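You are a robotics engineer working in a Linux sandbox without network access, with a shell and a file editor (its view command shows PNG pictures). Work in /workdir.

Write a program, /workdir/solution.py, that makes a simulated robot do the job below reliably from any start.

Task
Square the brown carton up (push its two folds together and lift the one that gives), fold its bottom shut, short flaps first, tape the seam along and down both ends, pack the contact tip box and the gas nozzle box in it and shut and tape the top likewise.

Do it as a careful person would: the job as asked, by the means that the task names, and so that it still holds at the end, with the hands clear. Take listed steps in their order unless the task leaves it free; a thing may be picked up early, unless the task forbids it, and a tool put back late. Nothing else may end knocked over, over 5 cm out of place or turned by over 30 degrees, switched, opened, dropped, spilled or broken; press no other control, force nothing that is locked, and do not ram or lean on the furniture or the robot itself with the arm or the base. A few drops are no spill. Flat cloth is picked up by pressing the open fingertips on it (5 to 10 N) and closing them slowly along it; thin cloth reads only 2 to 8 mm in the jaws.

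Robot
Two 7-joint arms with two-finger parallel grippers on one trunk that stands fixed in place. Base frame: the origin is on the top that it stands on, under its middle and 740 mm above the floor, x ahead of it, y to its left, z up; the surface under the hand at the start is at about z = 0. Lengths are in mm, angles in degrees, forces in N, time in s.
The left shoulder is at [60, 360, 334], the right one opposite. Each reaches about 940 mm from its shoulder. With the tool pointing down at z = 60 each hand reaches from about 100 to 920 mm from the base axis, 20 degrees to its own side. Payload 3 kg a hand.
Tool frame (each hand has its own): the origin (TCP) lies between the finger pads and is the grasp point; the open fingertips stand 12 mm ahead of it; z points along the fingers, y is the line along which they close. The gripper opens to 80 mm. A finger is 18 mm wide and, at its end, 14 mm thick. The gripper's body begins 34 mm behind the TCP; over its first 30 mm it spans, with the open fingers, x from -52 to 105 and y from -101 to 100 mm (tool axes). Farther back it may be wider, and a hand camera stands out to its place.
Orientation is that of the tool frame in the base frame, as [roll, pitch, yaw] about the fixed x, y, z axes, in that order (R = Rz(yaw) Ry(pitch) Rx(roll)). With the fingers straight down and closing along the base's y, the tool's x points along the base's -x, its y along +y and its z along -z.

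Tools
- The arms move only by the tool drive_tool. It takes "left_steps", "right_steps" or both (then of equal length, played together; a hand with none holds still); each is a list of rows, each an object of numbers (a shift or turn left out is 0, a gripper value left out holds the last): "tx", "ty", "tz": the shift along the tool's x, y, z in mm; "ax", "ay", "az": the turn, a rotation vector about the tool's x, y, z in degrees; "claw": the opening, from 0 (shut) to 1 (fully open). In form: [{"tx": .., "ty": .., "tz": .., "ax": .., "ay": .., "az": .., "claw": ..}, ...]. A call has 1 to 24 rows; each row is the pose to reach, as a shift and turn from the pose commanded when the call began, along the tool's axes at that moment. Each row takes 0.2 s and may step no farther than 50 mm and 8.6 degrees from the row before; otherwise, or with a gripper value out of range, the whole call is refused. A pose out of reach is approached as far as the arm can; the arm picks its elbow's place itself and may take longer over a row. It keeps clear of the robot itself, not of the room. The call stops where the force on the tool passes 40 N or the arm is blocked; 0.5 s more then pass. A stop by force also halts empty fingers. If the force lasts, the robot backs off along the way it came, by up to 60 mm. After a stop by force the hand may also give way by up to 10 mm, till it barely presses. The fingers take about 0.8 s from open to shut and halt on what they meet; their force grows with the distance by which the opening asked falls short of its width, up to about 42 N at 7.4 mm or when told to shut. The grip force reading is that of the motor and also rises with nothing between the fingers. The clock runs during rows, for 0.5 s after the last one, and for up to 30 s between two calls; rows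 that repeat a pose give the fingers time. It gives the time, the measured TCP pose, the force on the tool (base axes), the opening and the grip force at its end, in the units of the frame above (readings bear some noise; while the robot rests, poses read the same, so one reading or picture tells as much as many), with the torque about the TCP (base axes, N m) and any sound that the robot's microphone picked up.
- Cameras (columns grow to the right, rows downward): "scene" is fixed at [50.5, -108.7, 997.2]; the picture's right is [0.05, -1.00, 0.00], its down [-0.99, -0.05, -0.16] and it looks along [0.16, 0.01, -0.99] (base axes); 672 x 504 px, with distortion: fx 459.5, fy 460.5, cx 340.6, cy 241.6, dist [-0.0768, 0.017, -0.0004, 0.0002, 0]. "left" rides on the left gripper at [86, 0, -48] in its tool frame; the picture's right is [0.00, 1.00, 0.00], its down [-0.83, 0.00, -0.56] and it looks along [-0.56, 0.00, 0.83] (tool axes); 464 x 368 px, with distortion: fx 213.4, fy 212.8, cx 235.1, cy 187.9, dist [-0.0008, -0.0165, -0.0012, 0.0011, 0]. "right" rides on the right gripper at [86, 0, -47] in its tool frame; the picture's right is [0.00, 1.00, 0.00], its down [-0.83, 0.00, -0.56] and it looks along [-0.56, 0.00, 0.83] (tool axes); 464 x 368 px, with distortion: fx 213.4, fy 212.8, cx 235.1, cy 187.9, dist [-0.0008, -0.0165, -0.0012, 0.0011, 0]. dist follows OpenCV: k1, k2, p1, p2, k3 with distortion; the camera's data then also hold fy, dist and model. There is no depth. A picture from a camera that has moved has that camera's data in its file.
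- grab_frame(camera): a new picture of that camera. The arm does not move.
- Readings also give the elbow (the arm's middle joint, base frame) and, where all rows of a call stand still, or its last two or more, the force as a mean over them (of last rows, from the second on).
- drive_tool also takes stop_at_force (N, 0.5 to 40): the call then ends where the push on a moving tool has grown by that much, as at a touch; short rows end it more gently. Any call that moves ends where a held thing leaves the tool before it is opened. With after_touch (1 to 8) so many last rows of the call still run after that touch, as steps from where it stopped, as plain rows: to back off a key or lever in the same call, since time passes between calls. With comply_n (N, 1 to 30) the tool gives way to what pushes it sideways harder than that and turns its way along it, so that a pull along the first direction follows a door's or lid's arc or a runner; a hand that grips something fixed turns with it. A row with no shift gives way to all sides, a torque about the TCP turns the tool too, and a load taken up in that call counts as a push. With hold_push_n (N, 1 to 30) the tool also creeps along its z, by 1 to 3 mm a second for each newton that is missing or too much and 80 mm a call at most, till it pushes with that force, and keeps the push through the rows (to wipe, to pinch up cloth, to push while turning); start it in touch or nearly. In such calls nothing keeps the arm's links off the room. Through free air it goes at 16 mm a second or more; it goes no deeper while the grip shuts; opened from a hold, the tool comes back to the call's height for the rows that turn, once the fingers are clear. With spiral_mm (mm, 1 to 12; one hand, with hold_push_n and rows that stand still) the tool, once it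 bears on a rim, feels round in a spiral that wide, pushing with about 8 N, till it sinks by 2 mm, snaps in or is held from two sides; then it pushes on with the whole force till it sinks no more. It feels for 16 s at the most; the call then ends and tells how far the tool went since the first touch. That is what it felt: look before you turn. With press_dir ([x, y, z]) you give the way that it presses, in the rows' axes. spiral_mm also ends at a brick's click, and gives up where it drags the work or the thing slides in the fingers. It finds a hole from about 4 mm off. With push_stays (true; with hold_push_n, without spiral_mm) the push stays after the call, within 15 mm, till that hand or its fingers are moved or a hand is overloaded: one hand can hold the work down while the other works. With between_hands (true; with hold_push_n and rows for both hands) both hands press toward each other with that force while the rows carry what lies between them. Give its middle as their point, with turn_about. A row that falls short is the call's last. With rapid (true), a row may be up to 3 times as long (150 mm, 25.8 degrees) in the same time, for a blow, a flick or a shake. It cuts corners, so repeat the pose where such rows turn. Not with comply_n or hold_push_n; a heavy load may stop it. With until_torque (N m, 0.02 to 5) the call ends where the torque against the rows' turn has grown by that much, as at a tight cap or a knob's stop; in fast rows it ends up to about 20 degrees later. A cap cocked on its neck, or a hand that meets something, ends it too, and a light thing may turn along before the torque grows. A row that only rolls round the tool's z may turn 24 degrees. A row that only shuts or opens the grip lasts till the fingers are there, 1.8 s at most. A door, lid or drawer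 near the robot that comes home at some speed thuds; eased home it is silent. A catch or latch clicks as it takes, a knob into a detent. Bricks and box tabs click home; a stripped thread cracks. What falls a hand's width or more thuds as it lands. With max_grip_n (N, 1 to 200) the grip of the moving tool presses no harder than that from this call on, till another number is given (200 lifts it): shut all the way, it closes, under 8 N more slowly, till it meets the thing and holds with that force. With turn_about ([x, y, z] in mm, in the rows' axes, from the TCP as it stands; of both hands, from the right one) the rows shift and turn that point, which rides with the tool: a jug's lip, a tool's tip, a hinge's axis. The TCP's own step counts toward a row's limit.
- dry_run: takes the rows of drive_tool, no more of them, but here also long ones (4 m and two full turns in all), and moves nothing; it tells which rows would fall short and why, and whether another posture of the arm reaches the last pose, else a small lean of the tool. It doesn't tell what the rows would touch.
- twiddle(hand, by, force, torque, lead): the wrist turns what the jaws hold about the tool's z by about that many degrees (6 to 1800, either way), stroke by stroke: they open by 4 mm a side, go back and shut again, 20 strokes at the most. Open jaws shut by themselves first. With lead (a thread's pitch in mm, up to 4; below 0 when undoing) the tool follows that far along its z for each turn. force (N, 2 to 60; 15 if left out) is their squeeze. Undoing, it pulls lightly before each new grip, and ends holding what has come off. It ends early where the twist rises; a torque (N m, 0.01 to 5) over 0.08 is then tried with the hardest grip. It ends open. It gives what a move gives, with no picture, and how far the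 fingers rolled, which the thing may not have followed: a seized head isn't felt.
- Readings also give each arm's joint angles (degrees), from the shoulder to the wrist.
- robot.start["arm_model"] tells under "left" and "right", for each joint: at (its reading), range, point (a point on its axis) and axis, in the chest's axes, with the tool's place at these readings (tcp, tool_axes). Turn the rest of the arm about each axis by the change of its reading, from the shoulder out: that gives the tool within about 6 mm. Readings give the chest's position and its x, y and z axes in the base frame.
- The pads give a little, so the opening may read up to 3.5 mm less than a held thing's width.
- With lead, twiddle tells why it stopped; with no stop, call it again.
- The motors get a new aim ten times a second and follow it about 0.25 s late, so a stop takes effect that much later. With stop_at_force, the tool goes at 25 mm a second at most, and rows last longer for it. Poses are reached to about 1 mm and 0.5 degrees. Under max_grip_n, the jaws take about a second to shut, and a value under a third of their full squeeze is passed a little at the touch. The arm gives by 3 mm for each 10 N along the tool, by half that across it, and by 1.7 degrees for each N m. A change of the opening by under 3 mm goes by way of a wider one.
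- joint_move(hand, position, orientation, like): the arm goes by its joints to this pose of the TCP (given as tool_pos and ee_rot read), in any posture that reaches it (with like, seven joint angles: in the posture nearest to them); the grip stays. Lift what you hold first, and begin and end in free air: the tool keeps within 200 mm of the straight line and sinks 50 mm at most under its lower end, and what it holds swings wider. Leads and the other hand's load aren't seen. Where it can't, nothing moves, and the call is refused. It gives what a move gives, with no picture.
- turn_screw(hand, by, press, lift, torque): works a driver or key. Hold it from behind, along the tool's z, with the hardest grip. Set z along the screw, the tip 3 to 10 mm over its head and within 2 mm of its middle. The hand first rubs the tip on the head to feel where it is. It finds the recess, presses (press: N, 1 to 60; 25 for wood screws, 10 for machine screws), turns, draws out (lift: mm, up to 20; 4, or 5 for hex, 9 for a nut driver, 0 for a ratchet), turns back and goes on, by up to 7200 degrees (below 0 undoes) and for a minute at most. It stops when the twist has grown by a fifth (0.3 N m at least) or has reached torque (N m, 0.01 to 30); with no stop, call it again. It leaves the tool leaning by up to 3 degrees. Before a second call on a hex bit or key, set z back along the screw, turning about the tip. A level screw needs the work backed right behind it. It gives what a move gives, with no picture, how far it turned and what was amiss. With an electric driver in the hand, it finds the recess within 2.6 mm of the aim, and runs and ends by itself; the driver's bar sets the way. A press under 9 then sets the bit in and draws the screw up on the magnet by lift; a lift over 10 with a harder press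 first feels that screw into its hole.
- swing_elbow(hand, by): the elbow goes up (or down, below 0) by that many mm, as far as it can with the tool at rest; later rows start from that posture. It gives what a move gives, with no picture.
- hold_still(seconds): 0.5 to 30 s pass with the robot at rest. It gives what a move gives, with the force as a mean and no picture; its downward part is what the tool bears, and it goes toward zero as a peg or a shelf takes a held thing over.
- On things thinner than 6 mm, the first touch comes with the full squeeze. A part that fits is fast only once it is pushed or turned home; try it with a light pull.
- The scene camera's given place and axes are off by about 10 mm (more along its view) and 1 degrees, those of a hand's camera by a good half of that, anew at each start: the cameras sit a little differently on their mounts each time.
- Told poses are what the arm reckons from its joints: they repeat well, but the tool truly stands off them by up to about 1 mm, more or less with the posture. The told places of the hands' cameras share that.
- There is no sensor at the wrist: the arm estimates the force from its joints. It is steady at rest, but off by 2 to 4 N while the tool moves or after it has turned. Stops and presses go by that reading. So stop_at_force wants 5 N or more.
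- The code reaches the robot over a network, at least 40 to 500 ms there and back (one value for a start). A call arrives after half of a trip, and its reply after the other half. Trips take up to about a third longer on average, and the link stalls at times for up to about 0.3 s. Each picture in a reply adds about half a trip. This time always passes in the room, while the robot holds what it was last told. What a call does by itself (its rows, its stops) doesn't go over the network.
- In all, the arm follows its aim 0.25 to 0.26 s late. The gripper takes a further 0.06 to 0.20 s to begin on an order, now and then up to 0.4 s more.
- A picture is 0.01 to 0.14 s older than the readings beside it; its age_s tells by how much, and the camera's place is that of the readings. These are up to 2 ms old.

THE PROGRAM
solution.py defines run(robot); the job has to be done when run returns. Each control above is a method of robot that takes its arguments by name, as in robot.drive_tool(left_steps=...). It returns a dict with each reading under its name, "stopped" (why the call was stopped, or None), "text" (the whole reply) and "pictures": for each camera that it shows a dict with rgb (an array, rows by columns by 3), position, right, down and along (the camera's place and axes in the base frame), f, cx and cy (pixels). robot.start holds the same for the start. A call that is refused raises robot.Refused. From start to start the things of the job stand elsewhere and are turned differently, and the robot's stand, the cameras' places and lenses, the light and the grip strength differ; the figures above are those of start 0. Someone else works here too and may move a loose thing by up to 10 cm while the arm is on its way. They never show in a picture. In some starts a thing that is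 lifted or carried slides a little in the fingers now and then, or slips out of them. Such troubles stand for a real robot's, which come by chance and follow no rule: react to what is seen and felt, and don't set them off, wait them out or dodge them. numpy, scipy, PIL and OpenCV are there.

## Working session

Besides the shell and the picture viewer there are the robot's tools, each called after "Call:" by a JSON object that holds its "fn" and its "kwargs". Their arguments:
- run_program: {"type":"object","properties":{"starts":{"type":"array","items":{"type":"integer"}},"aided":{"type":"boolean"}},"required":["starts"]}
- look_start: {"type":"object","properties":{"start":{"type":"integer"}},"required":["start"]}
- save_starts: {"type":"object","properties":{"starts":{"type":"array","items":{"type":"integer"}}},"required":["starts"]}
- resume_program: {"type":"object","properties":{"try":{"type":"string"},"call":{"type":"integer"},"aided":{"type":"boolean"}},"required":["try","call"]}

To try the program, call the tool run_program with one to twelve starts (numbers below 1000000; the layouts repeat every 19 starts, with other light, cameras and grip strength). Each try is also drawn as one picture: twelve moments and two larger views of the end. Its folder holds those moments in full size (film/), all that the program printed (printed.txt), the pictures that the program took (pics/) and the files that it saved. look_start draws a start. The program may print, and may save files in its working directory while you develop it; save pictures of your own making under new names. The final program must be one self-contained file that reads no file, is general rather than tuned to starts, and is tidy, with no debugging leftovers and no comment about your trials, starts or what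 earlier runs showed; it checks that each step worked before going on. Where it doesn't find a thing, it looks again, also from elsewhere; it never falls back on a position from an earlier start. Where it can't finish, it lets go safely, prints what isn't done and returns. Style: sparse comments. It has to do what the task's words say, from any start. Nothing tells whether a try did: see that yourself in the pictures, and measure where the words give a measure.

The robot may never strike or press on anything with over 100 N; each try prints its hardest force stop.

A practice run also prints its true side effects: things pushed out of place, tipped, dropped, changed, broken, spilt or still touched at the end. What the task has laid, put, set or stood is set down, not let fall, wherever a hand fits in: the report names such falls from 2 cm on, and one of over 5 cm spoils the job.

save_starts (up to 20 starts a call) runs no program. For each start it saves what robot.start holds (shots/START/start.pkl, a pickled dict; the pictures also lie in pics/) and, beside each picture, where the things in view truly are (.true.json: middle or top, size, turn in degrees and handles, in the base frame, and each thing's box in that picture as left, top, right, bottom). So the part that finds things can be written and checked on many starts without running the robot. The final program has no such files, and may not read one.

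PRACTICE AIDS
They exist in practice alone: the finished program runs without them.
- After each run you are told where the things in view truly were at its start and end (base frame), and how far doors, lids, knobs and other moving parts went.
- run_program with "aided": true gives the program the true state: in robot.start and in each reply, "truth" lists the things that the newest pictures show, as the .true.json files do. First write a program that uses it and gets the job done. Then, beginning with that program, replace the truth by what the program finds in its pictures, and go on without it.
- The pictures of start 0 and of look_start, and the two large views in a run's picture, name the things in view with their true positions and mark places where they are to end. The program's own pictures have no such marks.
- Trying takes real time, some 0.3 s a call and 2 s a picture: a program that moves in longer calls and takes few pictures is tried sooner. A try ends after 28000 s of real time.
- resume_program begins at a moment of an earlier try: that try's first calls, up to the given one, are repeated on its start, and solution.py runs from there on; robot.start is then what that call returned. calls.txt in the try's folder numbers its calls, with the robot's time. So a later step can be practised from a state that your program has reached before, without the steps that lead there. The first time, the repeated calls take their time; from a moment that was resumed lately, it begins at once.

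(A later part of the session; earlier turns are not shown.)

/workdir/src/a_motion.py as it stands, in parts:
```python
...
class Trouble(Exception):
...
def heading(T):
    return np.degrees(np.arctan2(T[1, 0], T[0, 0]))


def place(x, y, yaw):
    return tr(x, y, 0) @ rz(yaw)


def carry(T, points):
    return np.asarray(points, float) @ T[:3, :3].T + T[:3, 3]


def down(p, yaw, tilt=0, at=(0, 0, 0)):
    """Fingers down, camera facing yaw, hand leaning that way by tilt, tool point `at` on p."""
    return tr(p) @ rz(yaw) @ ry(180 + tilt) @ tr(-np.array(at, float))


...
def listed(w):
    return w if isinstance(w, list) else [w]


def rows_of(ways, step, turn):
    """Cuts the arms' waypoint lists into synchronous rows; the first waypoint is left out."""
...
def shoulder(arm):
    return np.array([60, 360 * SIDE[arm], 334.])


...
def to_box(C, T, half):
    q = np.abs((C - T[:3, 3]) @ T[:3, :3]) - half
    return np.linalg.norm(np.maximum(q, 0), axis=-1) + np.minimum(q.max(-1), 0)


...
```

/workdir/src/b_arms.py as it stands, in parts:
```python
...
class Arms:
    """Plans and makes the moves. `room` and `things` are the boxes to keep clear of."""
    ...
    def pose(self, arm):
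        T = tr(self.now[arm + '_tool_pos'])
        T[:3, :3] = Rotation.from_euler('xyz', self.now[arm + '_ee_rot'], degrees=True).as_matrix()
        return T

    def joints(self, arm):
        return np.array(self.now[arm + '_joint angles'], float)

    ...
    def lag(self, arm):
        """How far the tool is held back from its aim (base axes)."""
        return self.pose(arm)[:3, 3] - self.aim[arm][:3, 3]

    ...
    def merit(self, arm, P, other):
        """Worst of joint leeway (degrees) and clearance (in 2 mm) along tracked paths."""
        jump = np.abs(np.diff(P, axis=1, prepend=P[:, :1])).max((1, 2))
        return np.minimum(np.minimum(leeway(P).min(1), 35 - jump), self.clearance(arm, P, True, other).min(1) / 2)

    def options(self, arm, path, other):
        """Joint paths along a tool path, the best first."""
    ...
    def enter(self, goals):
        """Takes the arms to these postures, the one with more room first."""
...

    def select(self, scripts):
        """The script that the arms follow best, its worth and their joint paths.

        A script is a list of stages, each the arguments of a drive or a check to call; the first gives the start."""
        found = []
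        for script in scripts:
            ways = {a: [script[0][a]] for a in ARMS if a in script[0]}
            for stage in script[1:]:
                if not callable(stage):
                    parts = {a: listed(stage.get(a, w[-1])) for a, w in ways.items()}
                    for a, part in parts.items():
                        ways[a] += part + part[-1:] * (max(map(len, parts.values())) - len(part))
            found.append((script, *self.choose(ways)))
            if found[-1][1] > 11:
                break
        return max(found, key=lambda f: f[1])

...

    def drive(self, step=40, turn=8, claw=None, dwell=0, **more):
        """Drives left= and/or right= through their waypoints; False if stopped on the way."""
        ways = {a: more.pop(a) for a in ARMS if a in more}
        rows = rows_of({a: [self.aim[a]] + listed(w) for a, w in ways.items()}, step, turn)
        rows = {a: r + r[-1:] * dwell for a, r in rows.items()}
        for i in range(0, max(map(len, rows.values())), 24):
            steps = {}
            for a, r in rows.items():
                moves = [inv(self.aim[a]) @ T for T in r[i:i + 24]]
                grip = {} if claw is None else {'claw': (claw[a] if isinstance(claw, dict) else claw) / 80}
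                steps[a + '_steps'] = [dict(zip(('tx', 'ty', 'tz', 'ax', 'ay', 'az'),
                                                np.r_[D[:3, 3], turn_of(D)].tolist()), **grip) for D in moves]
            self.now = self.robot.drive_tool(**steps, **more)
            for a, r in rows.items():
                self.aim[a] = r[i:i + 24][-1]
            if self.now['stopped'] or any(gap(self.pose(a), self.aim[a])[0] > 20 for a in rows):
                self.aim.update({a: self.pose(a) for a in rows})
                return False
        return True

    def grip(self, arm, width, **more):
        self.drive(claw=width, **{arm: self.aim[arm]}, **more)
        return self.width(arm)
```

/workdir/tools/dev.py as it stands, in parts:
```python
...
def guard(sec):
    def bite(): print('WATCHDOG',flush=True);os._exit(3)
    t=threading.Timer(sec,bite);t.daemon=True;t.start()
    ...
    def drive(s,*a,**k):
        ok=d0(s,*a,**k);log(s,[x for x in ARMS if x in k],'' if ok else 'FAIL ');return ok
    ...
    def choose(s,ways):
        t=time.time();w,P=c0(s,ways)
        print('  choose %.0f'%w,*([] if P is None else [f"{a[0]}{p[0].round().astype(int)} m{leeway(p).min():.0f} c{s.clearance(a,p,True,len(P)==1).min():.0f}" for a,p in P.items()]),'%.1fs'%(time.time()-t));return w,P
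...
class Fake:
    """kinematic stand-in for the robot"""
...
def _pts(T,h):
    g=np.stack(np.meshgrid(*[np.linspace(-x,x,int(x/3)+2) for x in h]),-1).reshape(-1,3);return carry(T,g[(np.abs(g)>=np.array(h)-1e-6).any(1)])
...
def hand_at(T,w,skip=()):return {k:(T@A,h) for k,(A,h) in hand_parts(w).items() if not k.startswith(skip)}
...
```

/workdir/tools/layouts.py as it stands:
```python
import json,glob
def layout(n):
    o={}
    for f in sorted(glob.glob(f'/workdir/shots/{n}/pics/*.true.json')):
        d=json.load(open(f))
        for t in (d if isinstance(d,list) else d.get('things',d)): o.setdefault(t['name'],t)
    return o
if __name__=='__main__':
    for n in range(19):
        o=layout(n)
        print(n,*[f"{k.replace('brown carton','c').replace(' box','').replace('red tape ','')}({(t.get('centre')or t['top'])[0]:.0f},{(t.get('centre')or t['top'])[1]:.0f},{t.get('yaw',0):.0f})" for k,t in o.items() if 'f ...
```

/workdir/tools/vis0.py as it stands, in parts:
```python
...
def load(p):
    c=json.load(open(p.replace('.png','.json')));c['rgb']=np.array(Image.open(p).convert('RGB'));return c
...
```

```bash
cd /workdir; cp src/e_job.py exp/e_job_old.py; cp src/b_arms.py exp/b_arms_old.py
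python3 - <<'E'
s=open('/workdir/src/b_arms.py').read()
a=s.index("    def select(self");b=s.index("    def drive(self")
s=s[:a]+'''    def select(self, write, variants, enough=11):
        """The variant of a script that the arms follow best, its worth and their joint paths.

        A script is a list of stages, each the arguments of a drive or a check to call; the first gives the start."""
        found = [(None, -99, None)]
        for variant in variants:
            script = write(*variant)
            ways = {a: [script[0][a]] for a in ARMS if a in script[0]}
            for stage in script[1:]:
                if not callable(stage):
                    parts = {a: listed(stage.get(a, w[-1])) for a, w in ways.items()}
                    for a, part in parts.items():
                        ways[a] += part + part[-1:] * (max(map(len, parts.values())) - len(part))
            found.append((variant, *self.choose(ways)))
            if found[-1][1] > enough:
                break
        return max(found, key=lambda f: f[1])

    def perform(self, write, variants, enough=11):
        """Plays the best variant, written anew after each check; None if a check or a drive fails."""
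        variant, worth, plan = self.select(write, variants, enough)
        if worth < -1:
            raise Trouble('the arms cannot follow the planned move')
        script = write(*variant)
        if 'claw' in script[0]:
            self.drive(claw=script[0]['claw'], **{a: self.aim[a] for a in plan})
        self.enter({a: P[0] for a, P in plan.items()})
        for i in range(1, len(script)):
            if not (script[i]() if callable(script[i]) else self.drive(**script[i])):
                return None
            if callable(script[i]):
                script = write(*variant)
        return variant

'''+s[b:]
s=s.replace('''            if self.now['stopped'] or any(gap(self.pose(a), self.aim[a])[0] > 20 for a in rows):
                self.aim.update({a: self.pose(a) for a in rows})
                return False''','''            if self.now['stopped'] or any(gap(self.pose(a), self.aim[a])[0] > 20 for a in rows):
                self.aim.update({a: self.pose(a) for a in rows})
                return 'stop_at_force' in more''')
open('/workdir/src/b_arms.py','w').write(s)
E
cat > src/e_job.py <<'E'
# ---------------------------------------------------------------- the job

TIP = (0, 0, 12)
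UPRIGHT = np.array([[-1, 0, 0, 0], [0, 0, 1, 0], [0, 1, 0, 0], [0, 0, 0, 1.]])
GUN_BALLS = np.array([(33, 7, 29, 60), (95, -30, 29, 36), (140, -48, 29, 30), (-90, -18, 29, 22), (-135, -18, 29, 22)], float)


def arc(angle, bite=None):
    """A flap's free edge (inward, up) from its crease, pressed in a little while it stands steep."""
    r = 71 - (np.interp(angle, [0, 45, 70], [4.5, 1, 0]) if bite is None else bite)
    return r * sin(angle) - 2 * cos(angle) * (angle > 0), r * cos(angle) + 2 * sin(angle)


def gun_at(F, x, z, lean):
    """The tape gun with its roller's middle at (x, z) over the seam, set to be drawn toward -x."""
    return F @ tr(x, 0, z) @ rz(180) @ UPRIGHT @ rz(-lean) @ tr(-141, 50, -29)


def raised(T, dz):
    return tr(0, 0, dz) @ T


class Job(Eyes):
    def __init__(self, robot):
        super().__init__(robot)
        self.held, self.hold = {}, {}
        self.sink = 0

    def rest(self, arm):
        if np.abs(self.joints(arm) - REST).max() > 15:
            self.enter({arm: REST})

    def back_off(self):
        """Lifts hands that are low, after a move that went wrong."""
        for arm in ARMS:
            T = self.pose(arm)
            if T[2, 3] < 260:
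                self.aim[arm] = T
                self.drive(**{arm: [T @ tr(0, 0, -25), raised(T @ tr(0, 0, -25), 80)]}, step=15)

    def still(self, name, *cameras):
        """A check: looks at a thing again, and tells whether it is about where it was."""
        def check():
            before = self.at[name]
            return self.spot(name, *cameras) and all(np.less(gap(before, self.at[name]), (10, 6)))
        return check

    def settle(self, arm, depth):
        """A check: sets `sink` so that the hand, now bearing on something, is held back by that depth."""
        def check():
            self.sink += np.clip(depth - self.lag(arm)[2], -4, 4)
            return True
        return check

    # ---- carrying

    def pick_script(self, name, arm, hold, opening):
        T = self.at[name] @ hold

        def gripped():
            self.held[arm], self.hold[arm] = name, hold
            if self.holding(arm):
                del self.things[name]
                self.set_load(arm)
                return True
            self.release(arm, opening)
        return [{arm: T @ tr(0, 0, -85), 'claw': opening}, self.still(name, arm), {arm: T @ tr(0, 0, -35), 'step': 20},
                {arm: T, 'step': 5, 'max_grip_n': 200}, {arm: T, 'claw': 0, 'dwell': 4}, gripped,
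                {arm: raised(T, 20), 'step': 7}, {arm: raised(T, 85), 'step': 20}]

    def set_load(self, arm):
        name = self.held[arm]
        length, width, height = SIZE[name]
        B = GUN_BALLS if name == GUN else np.array([(s * length / 4, 0, height / 2, 28) for s in (1, -1)])
        self.load[arm] = np.c_[carry(inv(self.hold[arm]), B[:, :3]), B[:, 3]]

    def holding(self, arm):
        return abs(self.width(arm) - (22 if self.held[arm] == GUN else SIZE[self.held[arm]][1])) < 7

    def release(self, arm, opening):
        self.grip(arm, opening, dwell=3)
        self.held.pop(arm, None)
        self.load[arm] = []

    def take(self, name, arms, holds):
        """Picks a thing up with the best of these arms and holds."""
        opening = 55 if name == GUN else SIZE[name][1] + 26
        for _ in range(5):
            arms = sorted(arms, key=lambda a: abs(np.linalg.norm((self.at[name][:3, 3] - shoulder(a))[:2]) - 480))
            for arm in ARMS:
                if np.linalg.norm(self.aim[arm][:3, 3] - self.at[name][:3, 3]) > 220 or len(arms) == 1 and arm not in arms:
                    self.rest(arm)
            done = self.perform(self.pick_script, [(name, a, h, opening) for h in holds for a in arms])
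            if done and self.holding(done[1]):
                return done[1]
            for arm in list(self.held):
                self.release(arm, opening)
            if not self.spot(name, *ARMS):
                self.back_off()
                self.search(name)
        raise Trouble(f'could not pick up the {name}')

    def put_script(self, arm, spot):
        name, T = self.held.get(arm), spot @ self.hold[arm]

        def let_go():
            self.release(arm, self.width(arm) + 24)
            self.note(name, spot)
            return True
        return [{arm: raised(T, 85)}, lambda: self.check_hold(arm), {arm: raised(T, 18), 'step': 20},
                {arm: raised(T, -1), 'step': 4, 'stop_at_force': 12}, let_go, {arm: T @ tr(0, 0, -85), 'step': 20}]

    def check_hold(self, arm):
        """Whether the hand still has its thing; measures how that lies in it."""
        if not self.holding(arm):
            return False
        self.hold[arm] = self.spot_hold(arm, self.held[arm], self.hold[arm])
        self.set_load(arm)
        return True

    def put(self, arm, spots):
        """Sets the held thing down on the best of these spots; False if it was lost on the way."""
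        name = self.held[arm]
        if self.perform(self.put_script, [(arm, s) for s in spots]):
            return True
        self.release(arm, 80)
        self.back_off()
        self.search(name)
        return False

    def box_holds(self, name):
        return [down([0, 0, SIZE[name][2] - 9], yaw, tilt) for tilt in (0, 15, -10, 30) for yaw in (0, 180)]

    def gun_holds(self):
        return [down([x, -18, 30], 180 + turn, tilt)
                for turn in (0, 15, -15) for x, tilt in ((-52, 20), (-52, 5), (-55, 35))]

    # ---- making room

    def in_way(self, name, pose):
        corners = carry(pose, outline(name))
        sweep = [mix(self.at[CARTON], self.opening_place(), s) for s in np.linspace(.1, 1, 10)]
        return corners[:, 0].max() > self.work[0, 3] - 128 or \
            min(to_box(corners, T, [170, 117, 50]).min() for T in sweep) < 10

    def clear_bench(self):
        for name in sorted(BOXES, key=lambda n: -self.at[n][0, 3]):
            for _ in range(3):
                if not self.in_way(name, self.at[name]):
                    break
                spots = [place(x, y, yaw) for x in (115, 135, 75) for y in (110, -110, 195, -195, 150, -150) for yaw in (0, 180, 90, -90)]
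                spots = [s for s in spots if not self.in_way(name, s) and self.vacant(name, s, 32)]
                self.put(self.take(name, ARMS, self.box_holds(name)), spots)

    def pass_gun(self):
        """Brings a tape gun that lies on the right to where the left hand can take it."""
        for _ in range(3):
            if self.at[GUN][1, 3] > 0:
                return
            spots = [place(x, y, yaw) for x, y in ((520, 300), (500, 370), (560, 260)) for yaw in (90, -90, 135, -135, 180)]
            spots = [s for s in spots if self.vacant(GUN, s, 20) and carry(s, outline(GUN))[:, 0].min() > 420]
            self.put(self.take(GUN, ['right'], self.gun_holds()), spots)
        raise Trouble('could not bring the tape gun over')

    def return_gun(self):
        for _ in range(3):
            self.spot(GUN, *ARMS)
            if all(np.less(gap(self.at[GUN], self.home), (38, 24))):
                return
            arm = 'left' if self.home[1, 3] > 0 else 'right'
            self.put(self.take(GUN, [arm], self.gun_holds()), self.near(self.home))
        raise Trouble('could not put the tape gun back')

    @staticmethod
    def near(T):
        return [T] + [T @ place(x, y, turn) for x, y, turn in
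                      ((0, 20, 0), (0, -20, 0), (20, 0, 0), (-20, 0, 0), (15, 15, -12), (15, -15, 12), (15, 15, 12), (15, -15, -12))]

    # ---- squaring

    def opening_place(self):
        return place(self.work[0, 3] - 5, 0, 90 * np.sign(heading(self.at[CARTON])))

    def drag_way(self, goal):
        """The way for the flat carton that keeps it farthest from everything else."""
        start, points = self.at[CARTON], self.obstacles(CARTON)
        room = lambda T: to_box(points, T, [170, 117, 500]).clip(None, 25)
        had = np.minimum(room(start), room(goal))
        best = (np.inf, None)
        for k in range(60):
            via = mix(start, goal, self.rng.uniform(.2, .8)) @ place(*self.rng.normal(0, [1.5 * k, 1.5 * k, k / 2]))
            way = [mix(a, b, s) for a, b in ((start, via), (via, goal)) for s in np.linspace(.2, 1, 5)]
            cost = max((had - room(T)).max() for T in way) + (gap(start, via)[0] + gap(via, goal)[0]) / 15
            if cost < best[0] and self.on_bench(via[:3, 3], 50):
                best = (cost, via)
        return [T for T in (best[1], goal) if T is not None]

    def drag_script(self, way, arm, x, yaw, tilt):
        at = lambda T, z: T @ down([x, 0, z - self.sink], yaw, tilt, (-9 * np.sign(tilt), 0, 12))
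        start = self.at[CARTON]
        way = [mix(a, b, s) for a, b in zip([start] + way, way) for s in (.5, 1)]
        return [{arm: at(start, 150), 'claw': 80}, self.still(CARTON, arm, 'scene'), {arm: at(start, 28), 'step': 25},
                {arm: at(start, 11), 'step': 4}, self.settle(arm, 2.5), {arm: at(start, 11)}, self.settle(arm, 2.5),
                {arm: [at(T, 11) for T in way], 'step': 10, 'turn': 3}, {arm: at(way[-1], 130), 'step': 25}]

    def fetch_carton(self):
        for _ in range(5):
            goal = self.opening_place()
            miss = np.abs(self.at[CARTON][:2, 3] - goal[:2, 3])
            if miss[0] < 12 and miss[1] < 30 and gap(goal, self.at[CARTON])[1] < 6:
                return
            self.sink, way = 0, self.drag_way(goal)
            arms = sorted(ARMS, key=lambda a: SIDE[a] * self.at[CARTON][1, 3])
            self.rest(arms[1])
            variants = [(way, arms[0], x, yaw, 0) for x in (0, 50, -50) for yaw in (90, -90, 45, -45, 135, -135)]
            if self.perform(self.drag_script, variants):
                self.note(CARTON, goal)
            self.watch()
        raise Trouble('could not draw the flat carton to the middle')

    def square_script(self, slide):
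        """One hand stops a fold while the other presses the far fold toward it and carries it up and over."""
        C = self.at[CARTON] @ tr(-70)
        lifter = 'left' if heading(C) > 0 else 'right'
        stopper = OTHER[lifter]
        far = lambda x, z: C @ down([x, 0, z], 180, 8, (-9, 0, 12))
        near = lambda x, z, tilt=3: C @ down([x, 0, z + 18 * sin(tilt)], 0, -tilt, (-9, 0, 12))
        over = lambda a, dz=0: far(slide + 98.5 + 140 * cos(a), dz + 2 + 139 * sin(a))
        swing = {lifter: [], stopper: [], 'step': 6, 'turn': 2}
        for a, squeeze, tilt, z in ((2, 23, 3, 1), (6, 22, 3, 1), (12, 18, 3, 1), (20, 12, 3, 1), (30, 8, 5, 1), (45, 6, 10, 1),
                                    (60, 4, 17, 1), (72, 3, 24, 1), (84, 2, 33, 6), (96, 2, 38, 11)):
            d = slide * min(1, 1 - cos(a))
            swing[lifter].append(far(d + 98.5 + 140 * cos(a) + 2 * sin(a) - squeeze / 2, 2 + 139 * sin(a)))
            swing[stopper].append(near(d - 100 - 3 * sin(a) + squeeze / 2, z, tilt))
        return [{lifter: far(258, 110), stopper: near(-118, 110), 'claw': 80}, self.still(CARTON, *ARMS),
                {lifter: far(256, 22), stopper: near(-116, 16), 'step': 25},
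                {lifter: far(255, 7), stopper: near(-115, 1.5), 'step': 4},
                {lifter: far(238, 7), stopper: near(-100, 1), 'step': 4}, swing,
                {lifter: over(102, -2), stopper: near(slide - 118, 14, 38), 'step': 4},
                {stopper: [near(slide - 155, 25, 35), near(slide - 195, 120, 10)], 'step': 15},
                {lifter: [over(a) for a in (112, 122, 128)], 'step': 8},
                {lifter: over(138), 'step': 3, 'stop_at_force': 15},
                {lifter: [over(a, (135 - a) / 2) for a in (125, 110, 90)] + [over(80, 70)], 'step': 8}]

    def square(self):
        for _ in range(4):
            self.fetch_carton()
            flat = self.at[CARTON]
            done = self.perform(self.square_script, [(120,), (90,)])
            if done:
                self.stance, self.bottom = 'lying', -np.sign(heading(flat))
                self.note(CARTON, flat @ tr(done[0] - 70) @ rz(90 + 90 * self.bottom))
                self.watch()
                return
            self.back_off()
            self.watch()
        raise Trouble('could not square the carton')

    # ---- turning over

    def roll_script(self, angle, roll, grip):
        """Both hands take the carton by its ends and roll it about its length."""
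        turns = np.linspace(0, angle, 1 + int(abs(angle)) // 15)
        a = np.abs(turns)
        if abs(angle) == 90:
            high = 74 * cos(a) + 116 * sin(a)
        else:
            high = np.maximum(74 * sin(a) + np.maximum(116 * cos(a), -50 * cos(a)), np.interp(a, [0, 90, 130, 180], [0, 118, 100, 0]))
        high[1:-1] += 12

        def hands(rows, out):
            def hand(arm, i):
                T = mix(self.at[CARTON], self.work, turns[i] / angle) @ tr(0, 0, high[i]) @ rx(turns[i]) @ tr(0, 0, grip) @ rx(roll)
                tilt = -15 * cos(roll + turns[i])
                return T @ rz(90 - 90 * SIDE[arm]) @ tr(104 + out + 9 * abs(sin(tilt))) @ ry(tilt - 90) @ tr(0, 0, -12)
            return {arm: [hand(arm, i) for i in rows] for arm in ARMS}
        return [dict({a: w[0] for a, w in hands([0], 35).items()}, claw=40), self.still(CARTON, 'scene'), dict(hands([0], 5), step=20),
                dict(hands([0], -3.5), step=3), dict(hands(range(1, len(a) - 1), -3.5), step=15, turn=5),
                dict(hands([-1], -3.5), step=6, turn=3), dict(hands([-1], 4), step=4), dict(hands([-1], 35), step=20)]

    def turn_over(self):
        angle = 90 * self.bottom if self.stance == 'lying' else 180
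        variants = [(angle, 180, -13)] if angle == 180 else [(angle, 0, 0), (angle, -angle, 33)]
        for _ in range(3):
            if self.perform(self.roll_script, variants):
                self.stance, self.flaps = 'upright' if angle == 180 else 'bottom up', np.zeros(4)
                self.note(CARTON, self.work)
                self.watch()
                return
            self.watch()
        raise Trouble('could not turn the carton over')

    # ---- flaps

    def rim(self):
        return self.at[CARTON] @ tr(0, 0, RIM[self.stance])

    def short_script(self, end, arm, side):
        def at(*a):
            inward, up = arc(*a)
            return self.rim() @ down([end * (102 - inward), side * 33, up - 4], -90 * side, 0, TIP)
        return [{arm: at(0, -35), 'claw': 0}, self.still(CARTON, OTHER[arm], 'scene'), {arm: at(0, -3), 'step': 20}, {arm: at(0), 'step': 3},
                {arm: [at(a) for a in (10, 20, 30, 45, 60, 75, 90, 104)], 'step': 7},
                {arm: [at(80, 0), at(55, -5), at(35, -55)], 'step': 15}]

    def long_pose(self, side, x, tilts, angle, bite=None, out=0):
        inward, up = arc(angle, bite)
        tilt = np.interp(angle, [0, 30, 90], tilts)
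        return self.rim() @ down([x, side * (72 - inward + out), up + 3 * sin(tilt)], -90 * side, -tilt, TIP)

    def first_long_script(self, side, arm):
        """One hand keeps both short flaps down till the long flap that the other folds has caught them."""
        holder = OTHER[arm]
        hold = lambda z, x=0: self.rim() @ down([x * SIDE[holder], -side * 35, z], 90 * side, 0, TIP)
        at = lambda *a: self.long_pose(side, 55 * SIDE[arm], (20, 35, 20), *a)
        return [{holder: hold(105), arm: at(0, -40, 70), 'claw': {holder: 80, arm: 0}},
                {holder: hold(45), 'step': 20}, {holder: hold(-1), 'step': 6},
                {arm: [at(0, -20), at(0, -3)], 'step': 20}, {arm: at(0), 'step': 3},
                {arm: [at(a) for a in (10, 20, 30)], 'step': 5},
                {holder: [hold(105), hold(130, 190)], 'step': 25},
                {arm: [at(a) for a in (45, 60, 75, 90)], 'step': 7},
                {arm: [at(70, 0), at(45, -5), at(25, -50)], 'step': 15}]

    def second_long_script(self, side, arm, tilt):
        at = lambda *a: self.long_pose(side, 0, (tilt,) * 3, *a)
        return [{arm: at(0, -35), 'claw': 0}, self.still(CARTON, OTHER[arm], 'scene'), {arm: at(0, -3), 'step': 20}, {arm: at(0), 'step': 3},
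                {arm: [at(a) for a in (10, 20, 30, 45, 60, 75, 90)], 'step': 7},
                {arm: [at(70, 0), at(45, -5), at(25, -50)], 'step': 15}]

    def fold(self):
        """Creases the flaps, each till it stays bent: the short ones, then the long ones."""
        for _ in range(9):
            f = self.flaps
            if f[:2].min() < 30:
                end = 1 if f[0] < 30 else -1
                done = self.perform(self.short_script, [(end, a, s) for a in ('right', 'left') for s in (-1, 1)])
                f[(1 - end) // 2] = 60 * bool(done)
            elif f[2:].max() < 22:
                done = self.perform(self.first_long_script, [(s, a) for s in (-1, 1) for a in ARMS])
                if done:
                    f[2 + (1 - done[0]) // 2] = 40
            elif f[2:].min() < 22:
                side = 1 if f[2] < 22 else -1
                done = self.perform(self.second_long_script, [(side, a, t) for a in ('right', 'left') for t in (10, 25)])
                f[2 + (1 - side) // 2] = 40 * bool(done)
            else:
                return
            if not done:
                self.back_off()
            self.watch()
        raise Trouble('could not fold the flaps')

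    # ---- taping

    def tape_script(self, tilt, yaw, lean):
        """The left hand draws the gun up one end, along the seam and down the other; the right holds the carton."""
        F = self.rim()
        gun = lambda *a: gun_at(F, *a) @ self.hold['left']
        seam = lambda y, z: F @ down([-45, y, z + 4.5], 0, -tilt, TIP)
        flap = lambda y, z: F @ down([40, y, z + 4.5], yaw, lean * sin(yaw), TIP)
        check = lambda: self.check_hold('left')
        return [{'left': gun(170, -30, 95), 'right': seam(0, 100)}, check, {'right': seam(0, 55), 'step': 20, 'claw': 80},
                {'right': seam(0, -3), 'step': 6}, {'left': gun(124, -48, 95), 'step': 12}, {'left': gun(110, -48, 95), 'step': 3},
                {'left': gun(110, 0, 95), 'step': 5},
                {'left': [gun(104 + 6 * cos(a), 2 + 11 * sin(a), 95 - a / 6) for a in (0, 30, 60, 90)], 'step': 3},
                {'left': gun(75, 11.5, 80), 'step': 6},
                {'right': [seam(0, 30), seam(150, 30), flap(150, 40)], 'step': 20}, check,
                {'left': [gun(30, 11, 70), gun(-95, 10, 45)], 'step': 8, 'turn': 3},
                {'right': [flap(50, 40), flap(50, 12)], 'step': 20}, {'right': flap(50, -4), 'step': 4}, check,
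                {'left': [gun(-104 - 7 * cos(a), 2 + 9 * sin(a), 40) for a in (90, 60, 30, 0)], 'step': 3},
                {'left': gun(-111, -48, 40), 'step': 5}, check,
                {'left': gun(-111, -48, 62), 'turn': 3}, check, {'left': gun(-140, -40, 62), 'step': 6}, check,
                {'left': gun(-160, 60, 65), 'step': 15}, {'right': flap(60, 90), 'step': 20}]

    def tape(self):
        for _ in range(3):
            self.take(GUN, ['left'], self.gun_holds()[:3])
            origin = self.at[GUN]
            done = self.perform(self.tape_script, [(t, y, l) for t in (30, 15) for y in (90, -90) for l in (25, 35)])
            self.flaps[:] = 90
            self.rest('right')
            self.put('left', self.near(origin))
            self.watch()
            if done:
                return
        raise Trouble('could not tape the seam')

    # ---- packing

    def pack_script(self, arm, x, yaw):
        T = self.rim() @ down([x, 0, 0], yaw)
        return [{arm: raised(T, 125)}, lambda: self.check_hold(arm), {arm: raised(T, 45), 'step': 12},
                lambda: self.release(arm, self.width(arm) + 14) or True, {arm: raised(T, 125), 'step': 20}]

    def pack(self):
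        for name, x in zip(BOXES, (-40, 40)):
            arm = self.take(name, ARMS, self.box_holds(name)[:2])
            self.rest(OTHER[arm])
            self.perform(self.pack_script, [(arm, x, yaw) for yaw in (90, -90)])
        self.watch()

    def steps(self):
        return [('find the things', self.survey), ('make room', self.clear_bench), ('bring the tape gun over', self.pass_gun),
                ('square the carton', self.square), ('stand it bottom up', self.turn_over), ('fold the bottom', self.fold),
                ('tape the bottom', self.tape), ('stand it upright', self.turn_over), ('pack the boxes', self.pack),
                ('fold the top', self.fold), ('tape the top', self.tape), ('put the tape gun back', self.return_gun)]
E
cat > src/d_eyes.py <<'E'
# ---------------------------------------------------------------- finding things

CARTON, GUN = 'brown carton', 'red tape gun'
BOXES = ('contact tip box', 'gas nozzle box')
SIZE = {BOXES[0]: (70, 45, 28), BOXES[1]: (90, 35, 35), GUN: (307, 125, 58), CARTON: (340, 233, 13)}
RIM = {'bottom up': 162, 'upright': 94}


def outline(name):
    return np.array([(x, y, 0) for x in (-1, -.5, 0, .5, 1) for y in (-1, 0, 1)]) * SIZE[name] / 2


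class Eyes(Arms):
    def __init__(self, robot):
        super().__init__(robot)
        self.at, self.stance, self.flaps, self.bottom = {}, 'flat', np.zeros(4), 0
        self.work = place(300, 80, 90)

    def note(self, name, pose):
        size = SIZE[name]
        if name == CARTON and self.stance != 'flat':
            size = (208, 233, 148) if self.stance == 'lying' else (208, 148, RIM[self.stance] + 71 * cos(self.flaps.min()))
        self.at[name] = pose
        self.things[name] = (pose @ tr(0, 0, size[2] / 2), np.array(size) / 2)

    def obstacles(self, but):
        """Points on the bench that belong to something else."""
        ring = np.c_[cos(np.arange(0, 360, 20)), sin(np.arange(0, 360, 20)), np.zeros(18)]
        points = [ring * 52] + [shoulder(a) * [1, 1, 0] + ring * 85 for a in ARMS] + [self.clutter]
        return np.vstack(points + [carry(self.at[n], outline(n)) for n in self.things if n != but])

    def vacant(self, name, pose, margin):
        return self.on_bench(pose[:3, 3], 40) and to_box(self.obstacles(name), pose, np.array(SIZE[name]) / 2).min() > margin

    def on_bench(self, p, margin):
        return p[0] < self.edge - margin

    def view_script(self, arm, turn, far):
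        T = self.at[CARTON]
        high = {'flat': 230, 'lying': 300, 'bottom up': 340, 'upright': 290}[self.stance]
        return [{arm: tr(T[:3, 3]) @ rz(SIDE[arm] * turn) @ down([far, 0, high], 180, -10), 'claw': 80}]

    def watch(self):
        """Looks at the carton from both sides."""
        for arm in sorted(ARMS, key=lambda a: np.linalg.norm(self.aim[a][:2, 3] - self.at[CARTON][:2, 3])):
            self.perform(self.view_script, [(arm, turn, far) for turn, far in ((60, 220), (45, 220), (75, 200), (45, 280))], 6)
        if not self.spot(CARTON, 'scene', *ARMS):
            self.search(CARTON)
E
cat >> tools/dev.py <<'E'

sys.path.insert(0,'/workdir/tools')
from layouts import layout
GUNS={1:(110,537,165),9:(246,475,180),10:(246,475,180),14:(246,475,180)}
EDGE={1:355,4:355,7:440}
def flat_from(t):
    d=t['brown carton inside'];return place(*d['top'][:2],d['yaw'])@tr(70)
def prior(j,n):
    """room and first places from the saved truth"""
    o=layout(n%19)
    for b in BOXES:j.note(b,place(*o[b]['centre'][:2],o[b]['yaw']))
    j.note(CARTON,flat_from(o))
    j.note(GUN,place(*o[GUN]['centre'][:2],o[GUN]['yaw']) if GUN in o else place(*GUNS[n%19]));j.home=j.at[GUN]
    j.clutter=np.zeros((0,3));j.edge=EDGE.get(n%19,430)
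    if n%19 in(0,2,6,8,16):
        L=place(*o['leaflet']['centre'][:2],o['leaflet']['yaw']+90)
        j.room['leaflet']=(L@tr(0,0,128)@ry(36.2),np.array([5,210,160]));j.edge=750
        j.clutter=carry(L,[(x,y,0) for x in(-94,0) for y in range(-210,211,30)]);j.bounds=np.array([[-350,-735],[750,800.]])
    else:
        j.bounds=np.array([[-280,-800],[800,700.]]);j.room['leaflet']=(tr(-230,200,128),np.array([100,220,128]))
    j.work=place(min(300,j.edge-82),80,90)
class Blind(Job):
    """believes its own notes: for the kinematic stand-in"""
    def survey(s):prior(s,s.n)
    def spot(s,name,*c):s.note(name,s.at[name]);return True
    def search(s,name):pass
    def spot_hold(s,arm,name,hold):return hold
    def holding(s,arm):return True
    def settle(s,arm,d):return lambda:True
E
cat > exp/all.py <<'E'
exec(open('/workdir/tools/dev.py').read())
guard(560)
import traceback
for n in map(int,sys.argv[1].split(',')):
    f=Fake(n);j=Blind(f);j.n=n;o=[];t0=time.time()
    s0=Arms.select
    def select(s,write,v,*a):
        r=s0(s,write,v,*a)
        if write.__name__!='view_script' or r[1]<5:o.append('%s%s:%.0f'%(write.__name__[:-7],''.join(a[0] for a in(r[2] or'')),r[1]))
        return r
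    j.select=lambda *a:select(j,*a)
    try:
        for name,step in j.steps():step();o.append('|')
    except Trouble as e:o.append('TROUBLE '+str(e))
    print(n,*o,'sim %.0f cpu %.0f'%(f.t,time.time()-t0),flush=True)
E
export OMP_NUM_THREADS=1; (python3 exp/all.py 7,4 > /tmp/l.txt 2>&1 & python3 exp/all.py 0,13 > /tmp/r.txt 2>&1; wait); cat /tmp/l.txt /tmp/r.txt
```

```text
7 | pickr:6 putr:8 pickr:-6 TROUBLE the arms cannot follow the planned move sim 27 cpu 1
4 | pickl:15 put:-99 TROUBLE the arms cannot follow the planned move sim 15 cpu 0
0 | pickr:15 putr:12 pickr:16 put:-99 TROUBLE the arms cannot follow the planned move sim 38 cpu 1
13 | pickl:16 putl:14 pickr:15 putr:12 | | dragr:14 squarelr:4 | rolllr:1 | shortl:11 shortr:12 first_longlr:15 second_longr:14 | pickl:15 tapelr:12 putl:14 | rolllr:6 | pickl:14 packl:14 pickr:12 packr:16 | shortr:11 shortr:12 first_longlr:14 second_longr:14 | pickl:15 tapelr:15 putl:14 | | sim 668 cpu 15
```

```bash
cd /workdir; python3 - <<'E'
s=open('/workdir/src/e_job.py').read()
a=s.index("    def in_way(");b=s.index("    def pass_gun(")
s=s[:a]+'''    def in_way(self, name, pose):
        """Whether a thing there would stand where the carton is drawn along or worked on."""
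        corners = carry(pose, outline(name))
        sweep = [mix(self.at[CARTON], self.opening_place(), s) for s in np.linspace(.1, 1, 6)]
        return to_box(corners, tr(self.work[0, 3], 40), [128, 390, 50]).min() < 0 or \\
            min(to_box(corners, T, [170, 117, 50]).min() for T in sweep) < 10

    def spare_spots(self, name, xs, ys, yaws):
        """Vacant places out of the way, the roomiest and handiest first."""
        points, found = self.obstacles(name), []
        for spot in (place(x, y, yaw) for x in xs for y in ys for yaw in yaws):
            room = to_box(points, spot, np.array(SIZE[name]) / 2).min()
            if room > 30 and self.on_bench(spot[:3, 3], 60) and not self.in_way(name, spot):
                found.append((np.linalg.norm(spot[:2, 3] - (300, 0)) / 8 - min(room, 75), spot))
        return [spot @ rz(turn) for _, spot in sorted(found, key=lambda f: f[0])[:10] for turn in (0, 180)]

    def clear_bench(self):
        for name in sorted(BOXES, key=lambda n: -self.at[n][0, 3]):
            for _ in range(3):
                if self.in_way(name, self.at[name]):
                    spots = self.spare_spots(name, range(0, 601, 30), range(-480, 481, 40), (0, 90))
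                    self.put(self.take(name, ARMS, self.box_holds(name)), spots)

'''+s[b:]
s=s.replace('''        return [down([0, 0, SIZE[name][2] - 9], yaw, tilt) for tilt in (0, 15, -10, 30) for yaw in (0, 180)]''',
'''        return [rz(yaw) @ down([x, 0, SIZE[name][2] - 9], 0, tilt)
                for x, tilt in ((0, 0), (0, 15), (0, -12), (15, 30), (20, 45)) for yaw in (0, 180)]''')
s=s.replace('''            spots = [place(x, y, yaw) for x, y in ((520, 300), (500, 370), (560, 260)) for yaw in (90, -90, 135, -135, 180)]
            spots = [s for s in spots if self.vacant(GUN, s, 20) and carry(s, outline(GUN))[:, 0].min() > 420]
''','''            spots = self.spare_spots(GUN, range(400, 601, 30), range(240, 441, 40), (90, 70, 110))
''')
open('/workdir/src/e_job.py','w').write(s)
s=open('/workdir/src/d_eyes.py').read()
a=s.index("    def vacant(");b=s.index("    def on_bench(")
open('/workdir/src/d_eyes.py','w').write(s[:a]+s[b:])
E
export OMP_NUM_THREADS=1; (python3 exp/all.py 0,1,2,3,4,5,6,7,8 > /tmp/l.txt 2>&1 & python3 exp/all.py 9,10,11,12,13,14,15,16,17,18 > /tmp/r.txt 2>&1; wait); cat /tmp/l.txt /tmp/r.txt | sed 's/first_long/fl/g;s/second_long/sl/g'
```

```text
!!! LIMIT right [-140.  -14.   38.  174. -139.  -21. -118.]
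0 | pickr:15 putr:14 pickr:15 putr:11 | pickr:-0 putr:9 | dragl:-3 TROUBLE the arms cannot follow the planned move sim 106 cpu 4
1 | pickl:15 putl:14 pickl:14 putl:15 | | dragr:15 squarelr:-2 TROUBLE the arms cannot follow the planned move sim 75 cpu 2
2 | pickl:16 putl:15 pickl:15 putl:15 | pickr:11 putr:13 | dragl:14 squarelr:4 | rolllr:-11 TROUBLE the arms cannot follow the planned move sim 164 cpu 7
3 | pickl:15 putl:13 | | dragr:15 squarelr:4 | rolllr:1 | shortl:11 shortr:12 fllr:15 slr:14 | pickl:13 tapelr:12 putl:13 | rolllr:5 | pickl:14 packl:14 pickl:4 packl:13 | shortr:11 shortr:12 fllr:14 slr:14 | pickl:13 tapelr:15 putl:13 | | sim 665 cpu 14
4 | pickl:15 putl:13 | | dragr:13 squarelr:-2 TROUBLE the arms cannot follow the planned move sim 57 cpu 1
5 | pickr:14 putr:15 pickr:15 putr:7 | | dragr:14 squarelr:3 | rolllr:1 | shortl:11 shortr:12 fllr:15 slr:14 | pickl:14 tapelr:12 putl:13 | rolllr:6 | pickr:14 packr:15 pickl:13 packl:13 | shortr:11 shortr:12 fllr:14 slr:14 | pickl:14 tapelr:15 putl:14 | | sim 680 cpu 16
6 | pickl:15 putl:14 pickr:1 putr:15 | pickr:7 putr:12 | dragl:12 squarelr:4 | rolllr:-11 TROUBLE the arms cannot follow the planned move sim 165 cpu 4
7 | pickl:14 putl:16 pickl:2 putl:14 | | dragr:15 squarelr:4 | rolllr:1 | shortl:11 shortr:12 fllr:15 slr:14 | pickl:13 tapelr:12 putl:13 | rolllr:5 | pickl:13 packl:15 pickl:13 packl:13 | shortr:11 shortr:12 fllr:14 slr:14 | pickl:13 tapelr:15 putl:13 | | sim 689 cpu 16
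8 | pickr:16 putr:16 pickr:14 putr:14 | pickr:4 put:-99 TROUBLE the arms cannot follow the planned move sim 75 cpu 3
9 | pickr:14 putr:13 | | dragr:15 squarelr:4 | rolllr:1 | shortl:11 shortr:12 fllr:15 slr:14 | pickl:13 tapelr:12 putl:13 | rolllr:5 | pickr:14 packr:15 pickl:12 packl:13 | shortr:11 shortr:12 fllr:14 slr:14 | pickl:13 tapelr:15 putl:13 | | sim 659 cpu 17
10 | pickl:15 putl:15 pickl:16 putl:14 | | dragr:15 squarelr:4 | rolllr:1 | shortl:11 shortr:12 fllr:15 slr:14 | pickl:13 tapelr:12 putl:13 | rolllr:5 | pickl:14 packl:14 pickl:14 packl:13 | shortr:11 shortr:12 fllr:14 slr:14 | pickl:13 tapelr:15 putl:13 | | sim 696 cpu 14
11 | pickl:15 putl:13 pickl:15 putl:3 | | dragr:15 squarelr:4 | rolllr:1 | shortl:11 shortr:12 fllr:15 slr:14 | pickl:14 tapelr:12 putl:13 | rolllr:5 | pickl:14 packl:14 pickr:15 packr:15 | shortr:11 shortr:12 fllr:14 slr:14 | pickl:14 tapelr:15 putl:13 | | sim 689 cpu 15
!!! LIMIT left [ 70. 105.  -0. -14.   0.  88. -19.]
!!! LIMIT left [ 70.  96.  -0.   5.   0.  79. -20.]
!!! LIMIT left [ 70. 100.  -0.  -3.   0.  83. -20.]
!!! LIMIT left [ 70. 105.  -0. -14.   0.  88. -19.]
!!! LIMIT left [ 70.  96.  -0.   5.   0.  79. -20.]
!!! LIMIT left [ 70. 100.  -0.  -3.   0.  83. -20.]
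!!! LIMIT left [ 70. 105.  -0. -14.   0.  88. -19.]
12 | pickr:14 putr:7 pickl:11 putl:13 | | dragr:15 squarelr:4 | rolllr:1 | shortl:11 shortr:12 fllr:15 slr:14 | pickl:13 tapelr:12 putl:13 | rolllr:5 | pickl:8 pickl:11 pickl:9 pickl:11 pickl:9 TROUBLE could not pick up the contact tip box sim 451 cpu 9
13 | pickl:16 putl:15 pickr:15 putr:7 | | dragr:14 squarelr:4 | rolllr:1 | shortl:11 shortr:12 fllr:15 slr:14 | pickl:15 tapelr:12 putl:14 | rolllr:6 | pickl:14 packl:14 pickr:6 packr:16 | shortr:11 shortr:12 fllr:14 slr:14 | pickl:15 tapelr:15 putl:14 | | sim 670 cpu 13
14 | pickl:16 putl:14 pickl:15 putl:14 | | dragr:15 squarelr:4 | rolllr:1 | shortl:11 shortr:12 fllr:15 slr:14 | pickl:13 tapelr:12 putl:13 | rolllr:5 | pickl:14 packl:14 pickl:14 packl:13 | shortr:11 shortr:12 fllr:14 slr:14 | pickl:13 tapelr:15 putl:13 | | sim 686 cpu 14
15 | pickr:15 putr:6 pickl:14 putl:15 | | dragr:14 squarelr:4 | rolllr:1 | shortl:11 shortr:12 fllr:15 slr:14 | pickl:12 tapelr:12 putl:12 | rolllr:5 | pickr:6 packr:15 pickl:13 packl:13 | shortr:11 shortr:12 fllr:14 slr:14 | pickl:12 tapelr:15 putl:11 | | sim 703 cpu 16
16 | pickr:15 putr:14 pickr:14 putr:12 | pickr:11 putr:12 | dragl:7 squarelr:4 | rolllr:-11 TROUBLE the arms cannot follow the planned move sim 175 cpu 5
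17 | pickr:15 putr:7 pickr:11 putr:5 | | dragr:15 squarelr:4 | rolllr:1 | shortl:11 shortr:12 fllr:15 slr:14 | pickl:14 tapelr:12 putl:14 | rolllr:1 | pickr:6 packr:15 pickl:14 packl:13 | shortr:11 shortr:12 fllr:14 slr:14 | pickl:14 tapelr:15 putl:14 | | sim 659 cpu 14
18 | pickl:15 putl:14 pickl:15 putl:14 | | dragr:15 squarelr:4 | rolllr:1 | shortl:11 shortr:12 fllr:15 slr:14 | pickl:14 tapelr:12 putl:14 | rolllr:4 | pickl:14 packl:14 pickl:14 packl:13 | shortr:11 shortr:12 fllr:14 slr:14 | pickl:14 tapelr:15 putl:14 | | sim 672 cpu 14
```

```bash
cd /workdir; cat > exp/s4.py <<'E'
exec(open('/workdir/tools/dev.py').read())
guard(560)
f=Fake(7);j=Blind(f);prior(j,7);j.things={}
def way(arm,A,B,angle,roll,grip,k,bulge,t0=15):
    turns=np.linspace(0,angle,1+abs(angle)//15);a=np.abs(turns)
    high=74*cos(a)+116*sin(a) if abs(angle)==90 else np.maximum(74*sin(a)+np.maximum(116*cos(a),-50*cos(a)),np.interp(a,[0,90,130,180],[0,118,100,0]))
    high[1:-1]+=12
    def hand(i,out):
        s=turns[i]/angle
        T=tr(bulge*sin(180*s))@mix(A,B,s)@tr(0,0,high[i])@rx(turns[i])@tr(0,0,grip)@rx(roll)
        tilt=-t0*cos(roll+turns[i])+k*sin(roll+turns[i])
        H=T@rz(90-90*SIDE[arm])@tr(104+out+9*abs(sin(tilt)))@ry(tilt-90)@tr(0,0,-12)
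        return H
    return [hand(0,35)]+[hand(i,-3) for i in range(len(a))]+[hand(-1,35)]
def low(w):
    return min(min(_pts(*b)[:,2].min() for b in hand_at(T,40).values()) for T in (w[1],w[len(w)//2],w[-2]))
cases=[(-90,(300,50),(300,80)),(-90,(300,50),(273,80)),(90,(300,-50),(300,80)),(90,(300,-50),(273,80)),(180,(300,80),(300,80)),(180,(273,80),(273,80)),(-180,(273,80),(273,80))]
arm=sys.argv[1]
for angle,a,b in cases:
    A,B=place(*a,90),place(*b,90);o=[]
    for roll in range(-180,180,30):
      for k in(0,25,-25):
        for t0 in(15,30):
          for bulge in(0,40):
            grip=-13 if abs(angle)==180 else 20
            w=way(arm,A,B,angle,roll,grip,k,bulge,t0)
            val,P=j.options(arm,rows_of({arm:w[:1]+w},30,9)[arm],False)
            if len(P):
                m=j.merit(arm,P,False);o.append((round(m.max()),roll,k,t0,bulge,w))
    o.sort(key=lambda x:-x[0]);r=[]
    for x in o[:40]:
        l=low(x[-1])
        if l>5 and len(r)<6:r.append((*x[:5],round(l)))
    print(arm,angle,a,b,*r,flush=True)
E
export OMP_NUM_THREADS=1; (python3 exp/s4.py left > /tmp/l.txt 2>&1 & python3 exp/s4.py right > /tmp/r.txt 2>&1; wait); cat /tmp/l.txt /tmp/r.txt
```

```text
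left -90 (300, 50) (300, 80) (14, -30, -25, 15, 0, 9) (14, -30, -25, 15, 40, 9) (8, 0, -25, 15, 40, 15) (6, -30, -25, 30, 0, 32) (6, -30, -25, 30, 40, 32) (5, -30, 0, 15, 40, 18)
left -90 (300, 50) (273, 80) (13, -30, -25, 15, 0, 9) (13, -30, -25, 15, 40, 9) (7, 0, -25, 15, 40, 15) (6, -30, -25, 30, 40, 32) (5, -30, -25, 30, 0, 32) (4, -30, 0, 15, 40, 18)
left 90 (300, -50) (300, 80) (15, -120, -25, 15, 0, 8) (15, -120, -25, 15, 40, 8) (14, -150, -25, 30, 0, 7) (14, -150, -25, 30, 40, 7) (12, -30, -25, 15, 40, 9) (11, -180, 0, 15, 40, 9)
left 90 (300, -50) (273, 80) (14, -150, -25, 30, 0, 7) (14, -150, -25, 30, 40, 7) (11, -180, 0, 15, 40, 9) (11, -180, -25, 15, 40, 9) (11, -120, -25, 15, 0, 8) (11, -120, -25, 15, 40, 8)
left 180 (300, 80) (300, 80) (9, -150, -25, 15, 40, 12) (7, -180, 0, 15, 40, 12) (7, -180, -25, 15, 40, 12) (6, -150, -25, 15, 0, 12) (5, -180, 0, 15, 0, 12) (5, -180, -25, 15, 0, 12)
left 180 (273, 80) (273, 80) (5, -150, -25, 15, 40, 12) (4, -180, 0, 15, 40, 12) (3, -150, -25, 15, 0, 12) (2, -180, -25, 15, 40, 12) (1, -180, -25, 15, 0, 12) (0, -150, -25, 30, 40, 21)
left -180 (273, 80) (273, 80) (0, 30, -25, 30, 40, 21)
right -90 (300, 50) (300, 80) (16, 0, -25, 30, 40, 15) (15, -30, -25, 15, 0, 9) (15, -30, -25, 15, 40, 9) (14, -30, 0, 30, 40, 23) (14, 150, 0, 30, 40, 23) (13, -30, -25, 30, 0, 32)
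right -90 (300, 50) (273, 80) (15, -30, -25, 15, 0, 9) (15, -30, -25, 15, 40, 9) (14, 0, -25, 30, 40, 15) (12, -30, -25, 30, 0, 32) (12, -30, -25, 30, 40, 32) (11, -30, 0, 15, 40, 18)
right 90 (300, -50) (300, 80) (17, -120, -25, 15, 0, 8) (17, -120, -25, 15, 40, 8) (16, -120, -25, 30, 40, 11) (14, -120, -25, 30, 0, 11) (12, -150, 0, 15, 40, 11) (12, -150, -25, 30, 0, 7)
right 90 (300, -50) (273, 80) (14, -120, -25, 15, 0, 8) (14, -120, -25, 15, 40, 8) (13, -120, -25, 30, 40, 11) (12, -150, -25, 30, 0, 7) (12, -150, -25, 30, 40, 7) (12, -120, -25, 30, 0, 11)
right 180 (300, 80) (300, 80) (16, -150, -25, 15, 40, 12) (15, -150, -25, 15, 0, 12) (14, -180, 0, 15, 0, 12) (14, -180, 0, 15, 40, 12) (14, -180, -25, 15, 0, 12) (14, -180, -25, 15, 40, 12)
right 180 (273, 80) (273, 80) (12, -150, -25, 15, 0, 12) (12, -150, -25, 15, 40, 12) (11, -150, -25, 30, 0, 21) (11, -150, -25, 30, 40, 21) (10, -180, 0, 15, 40, 12) (10, -180, -25, 15, 0, 12)
right -180 (273, 80) (273, 80) (13, 30, -25, 30, 40, 21) (12, 0, 0, 30, 40, 7) (12, 0, -25, 30, 40, 7) (11, 0, -25, 30, 0, 7) (11, 30, -25, 30, 0, 21) (10, -180, 0, 15, 0, 12)
```

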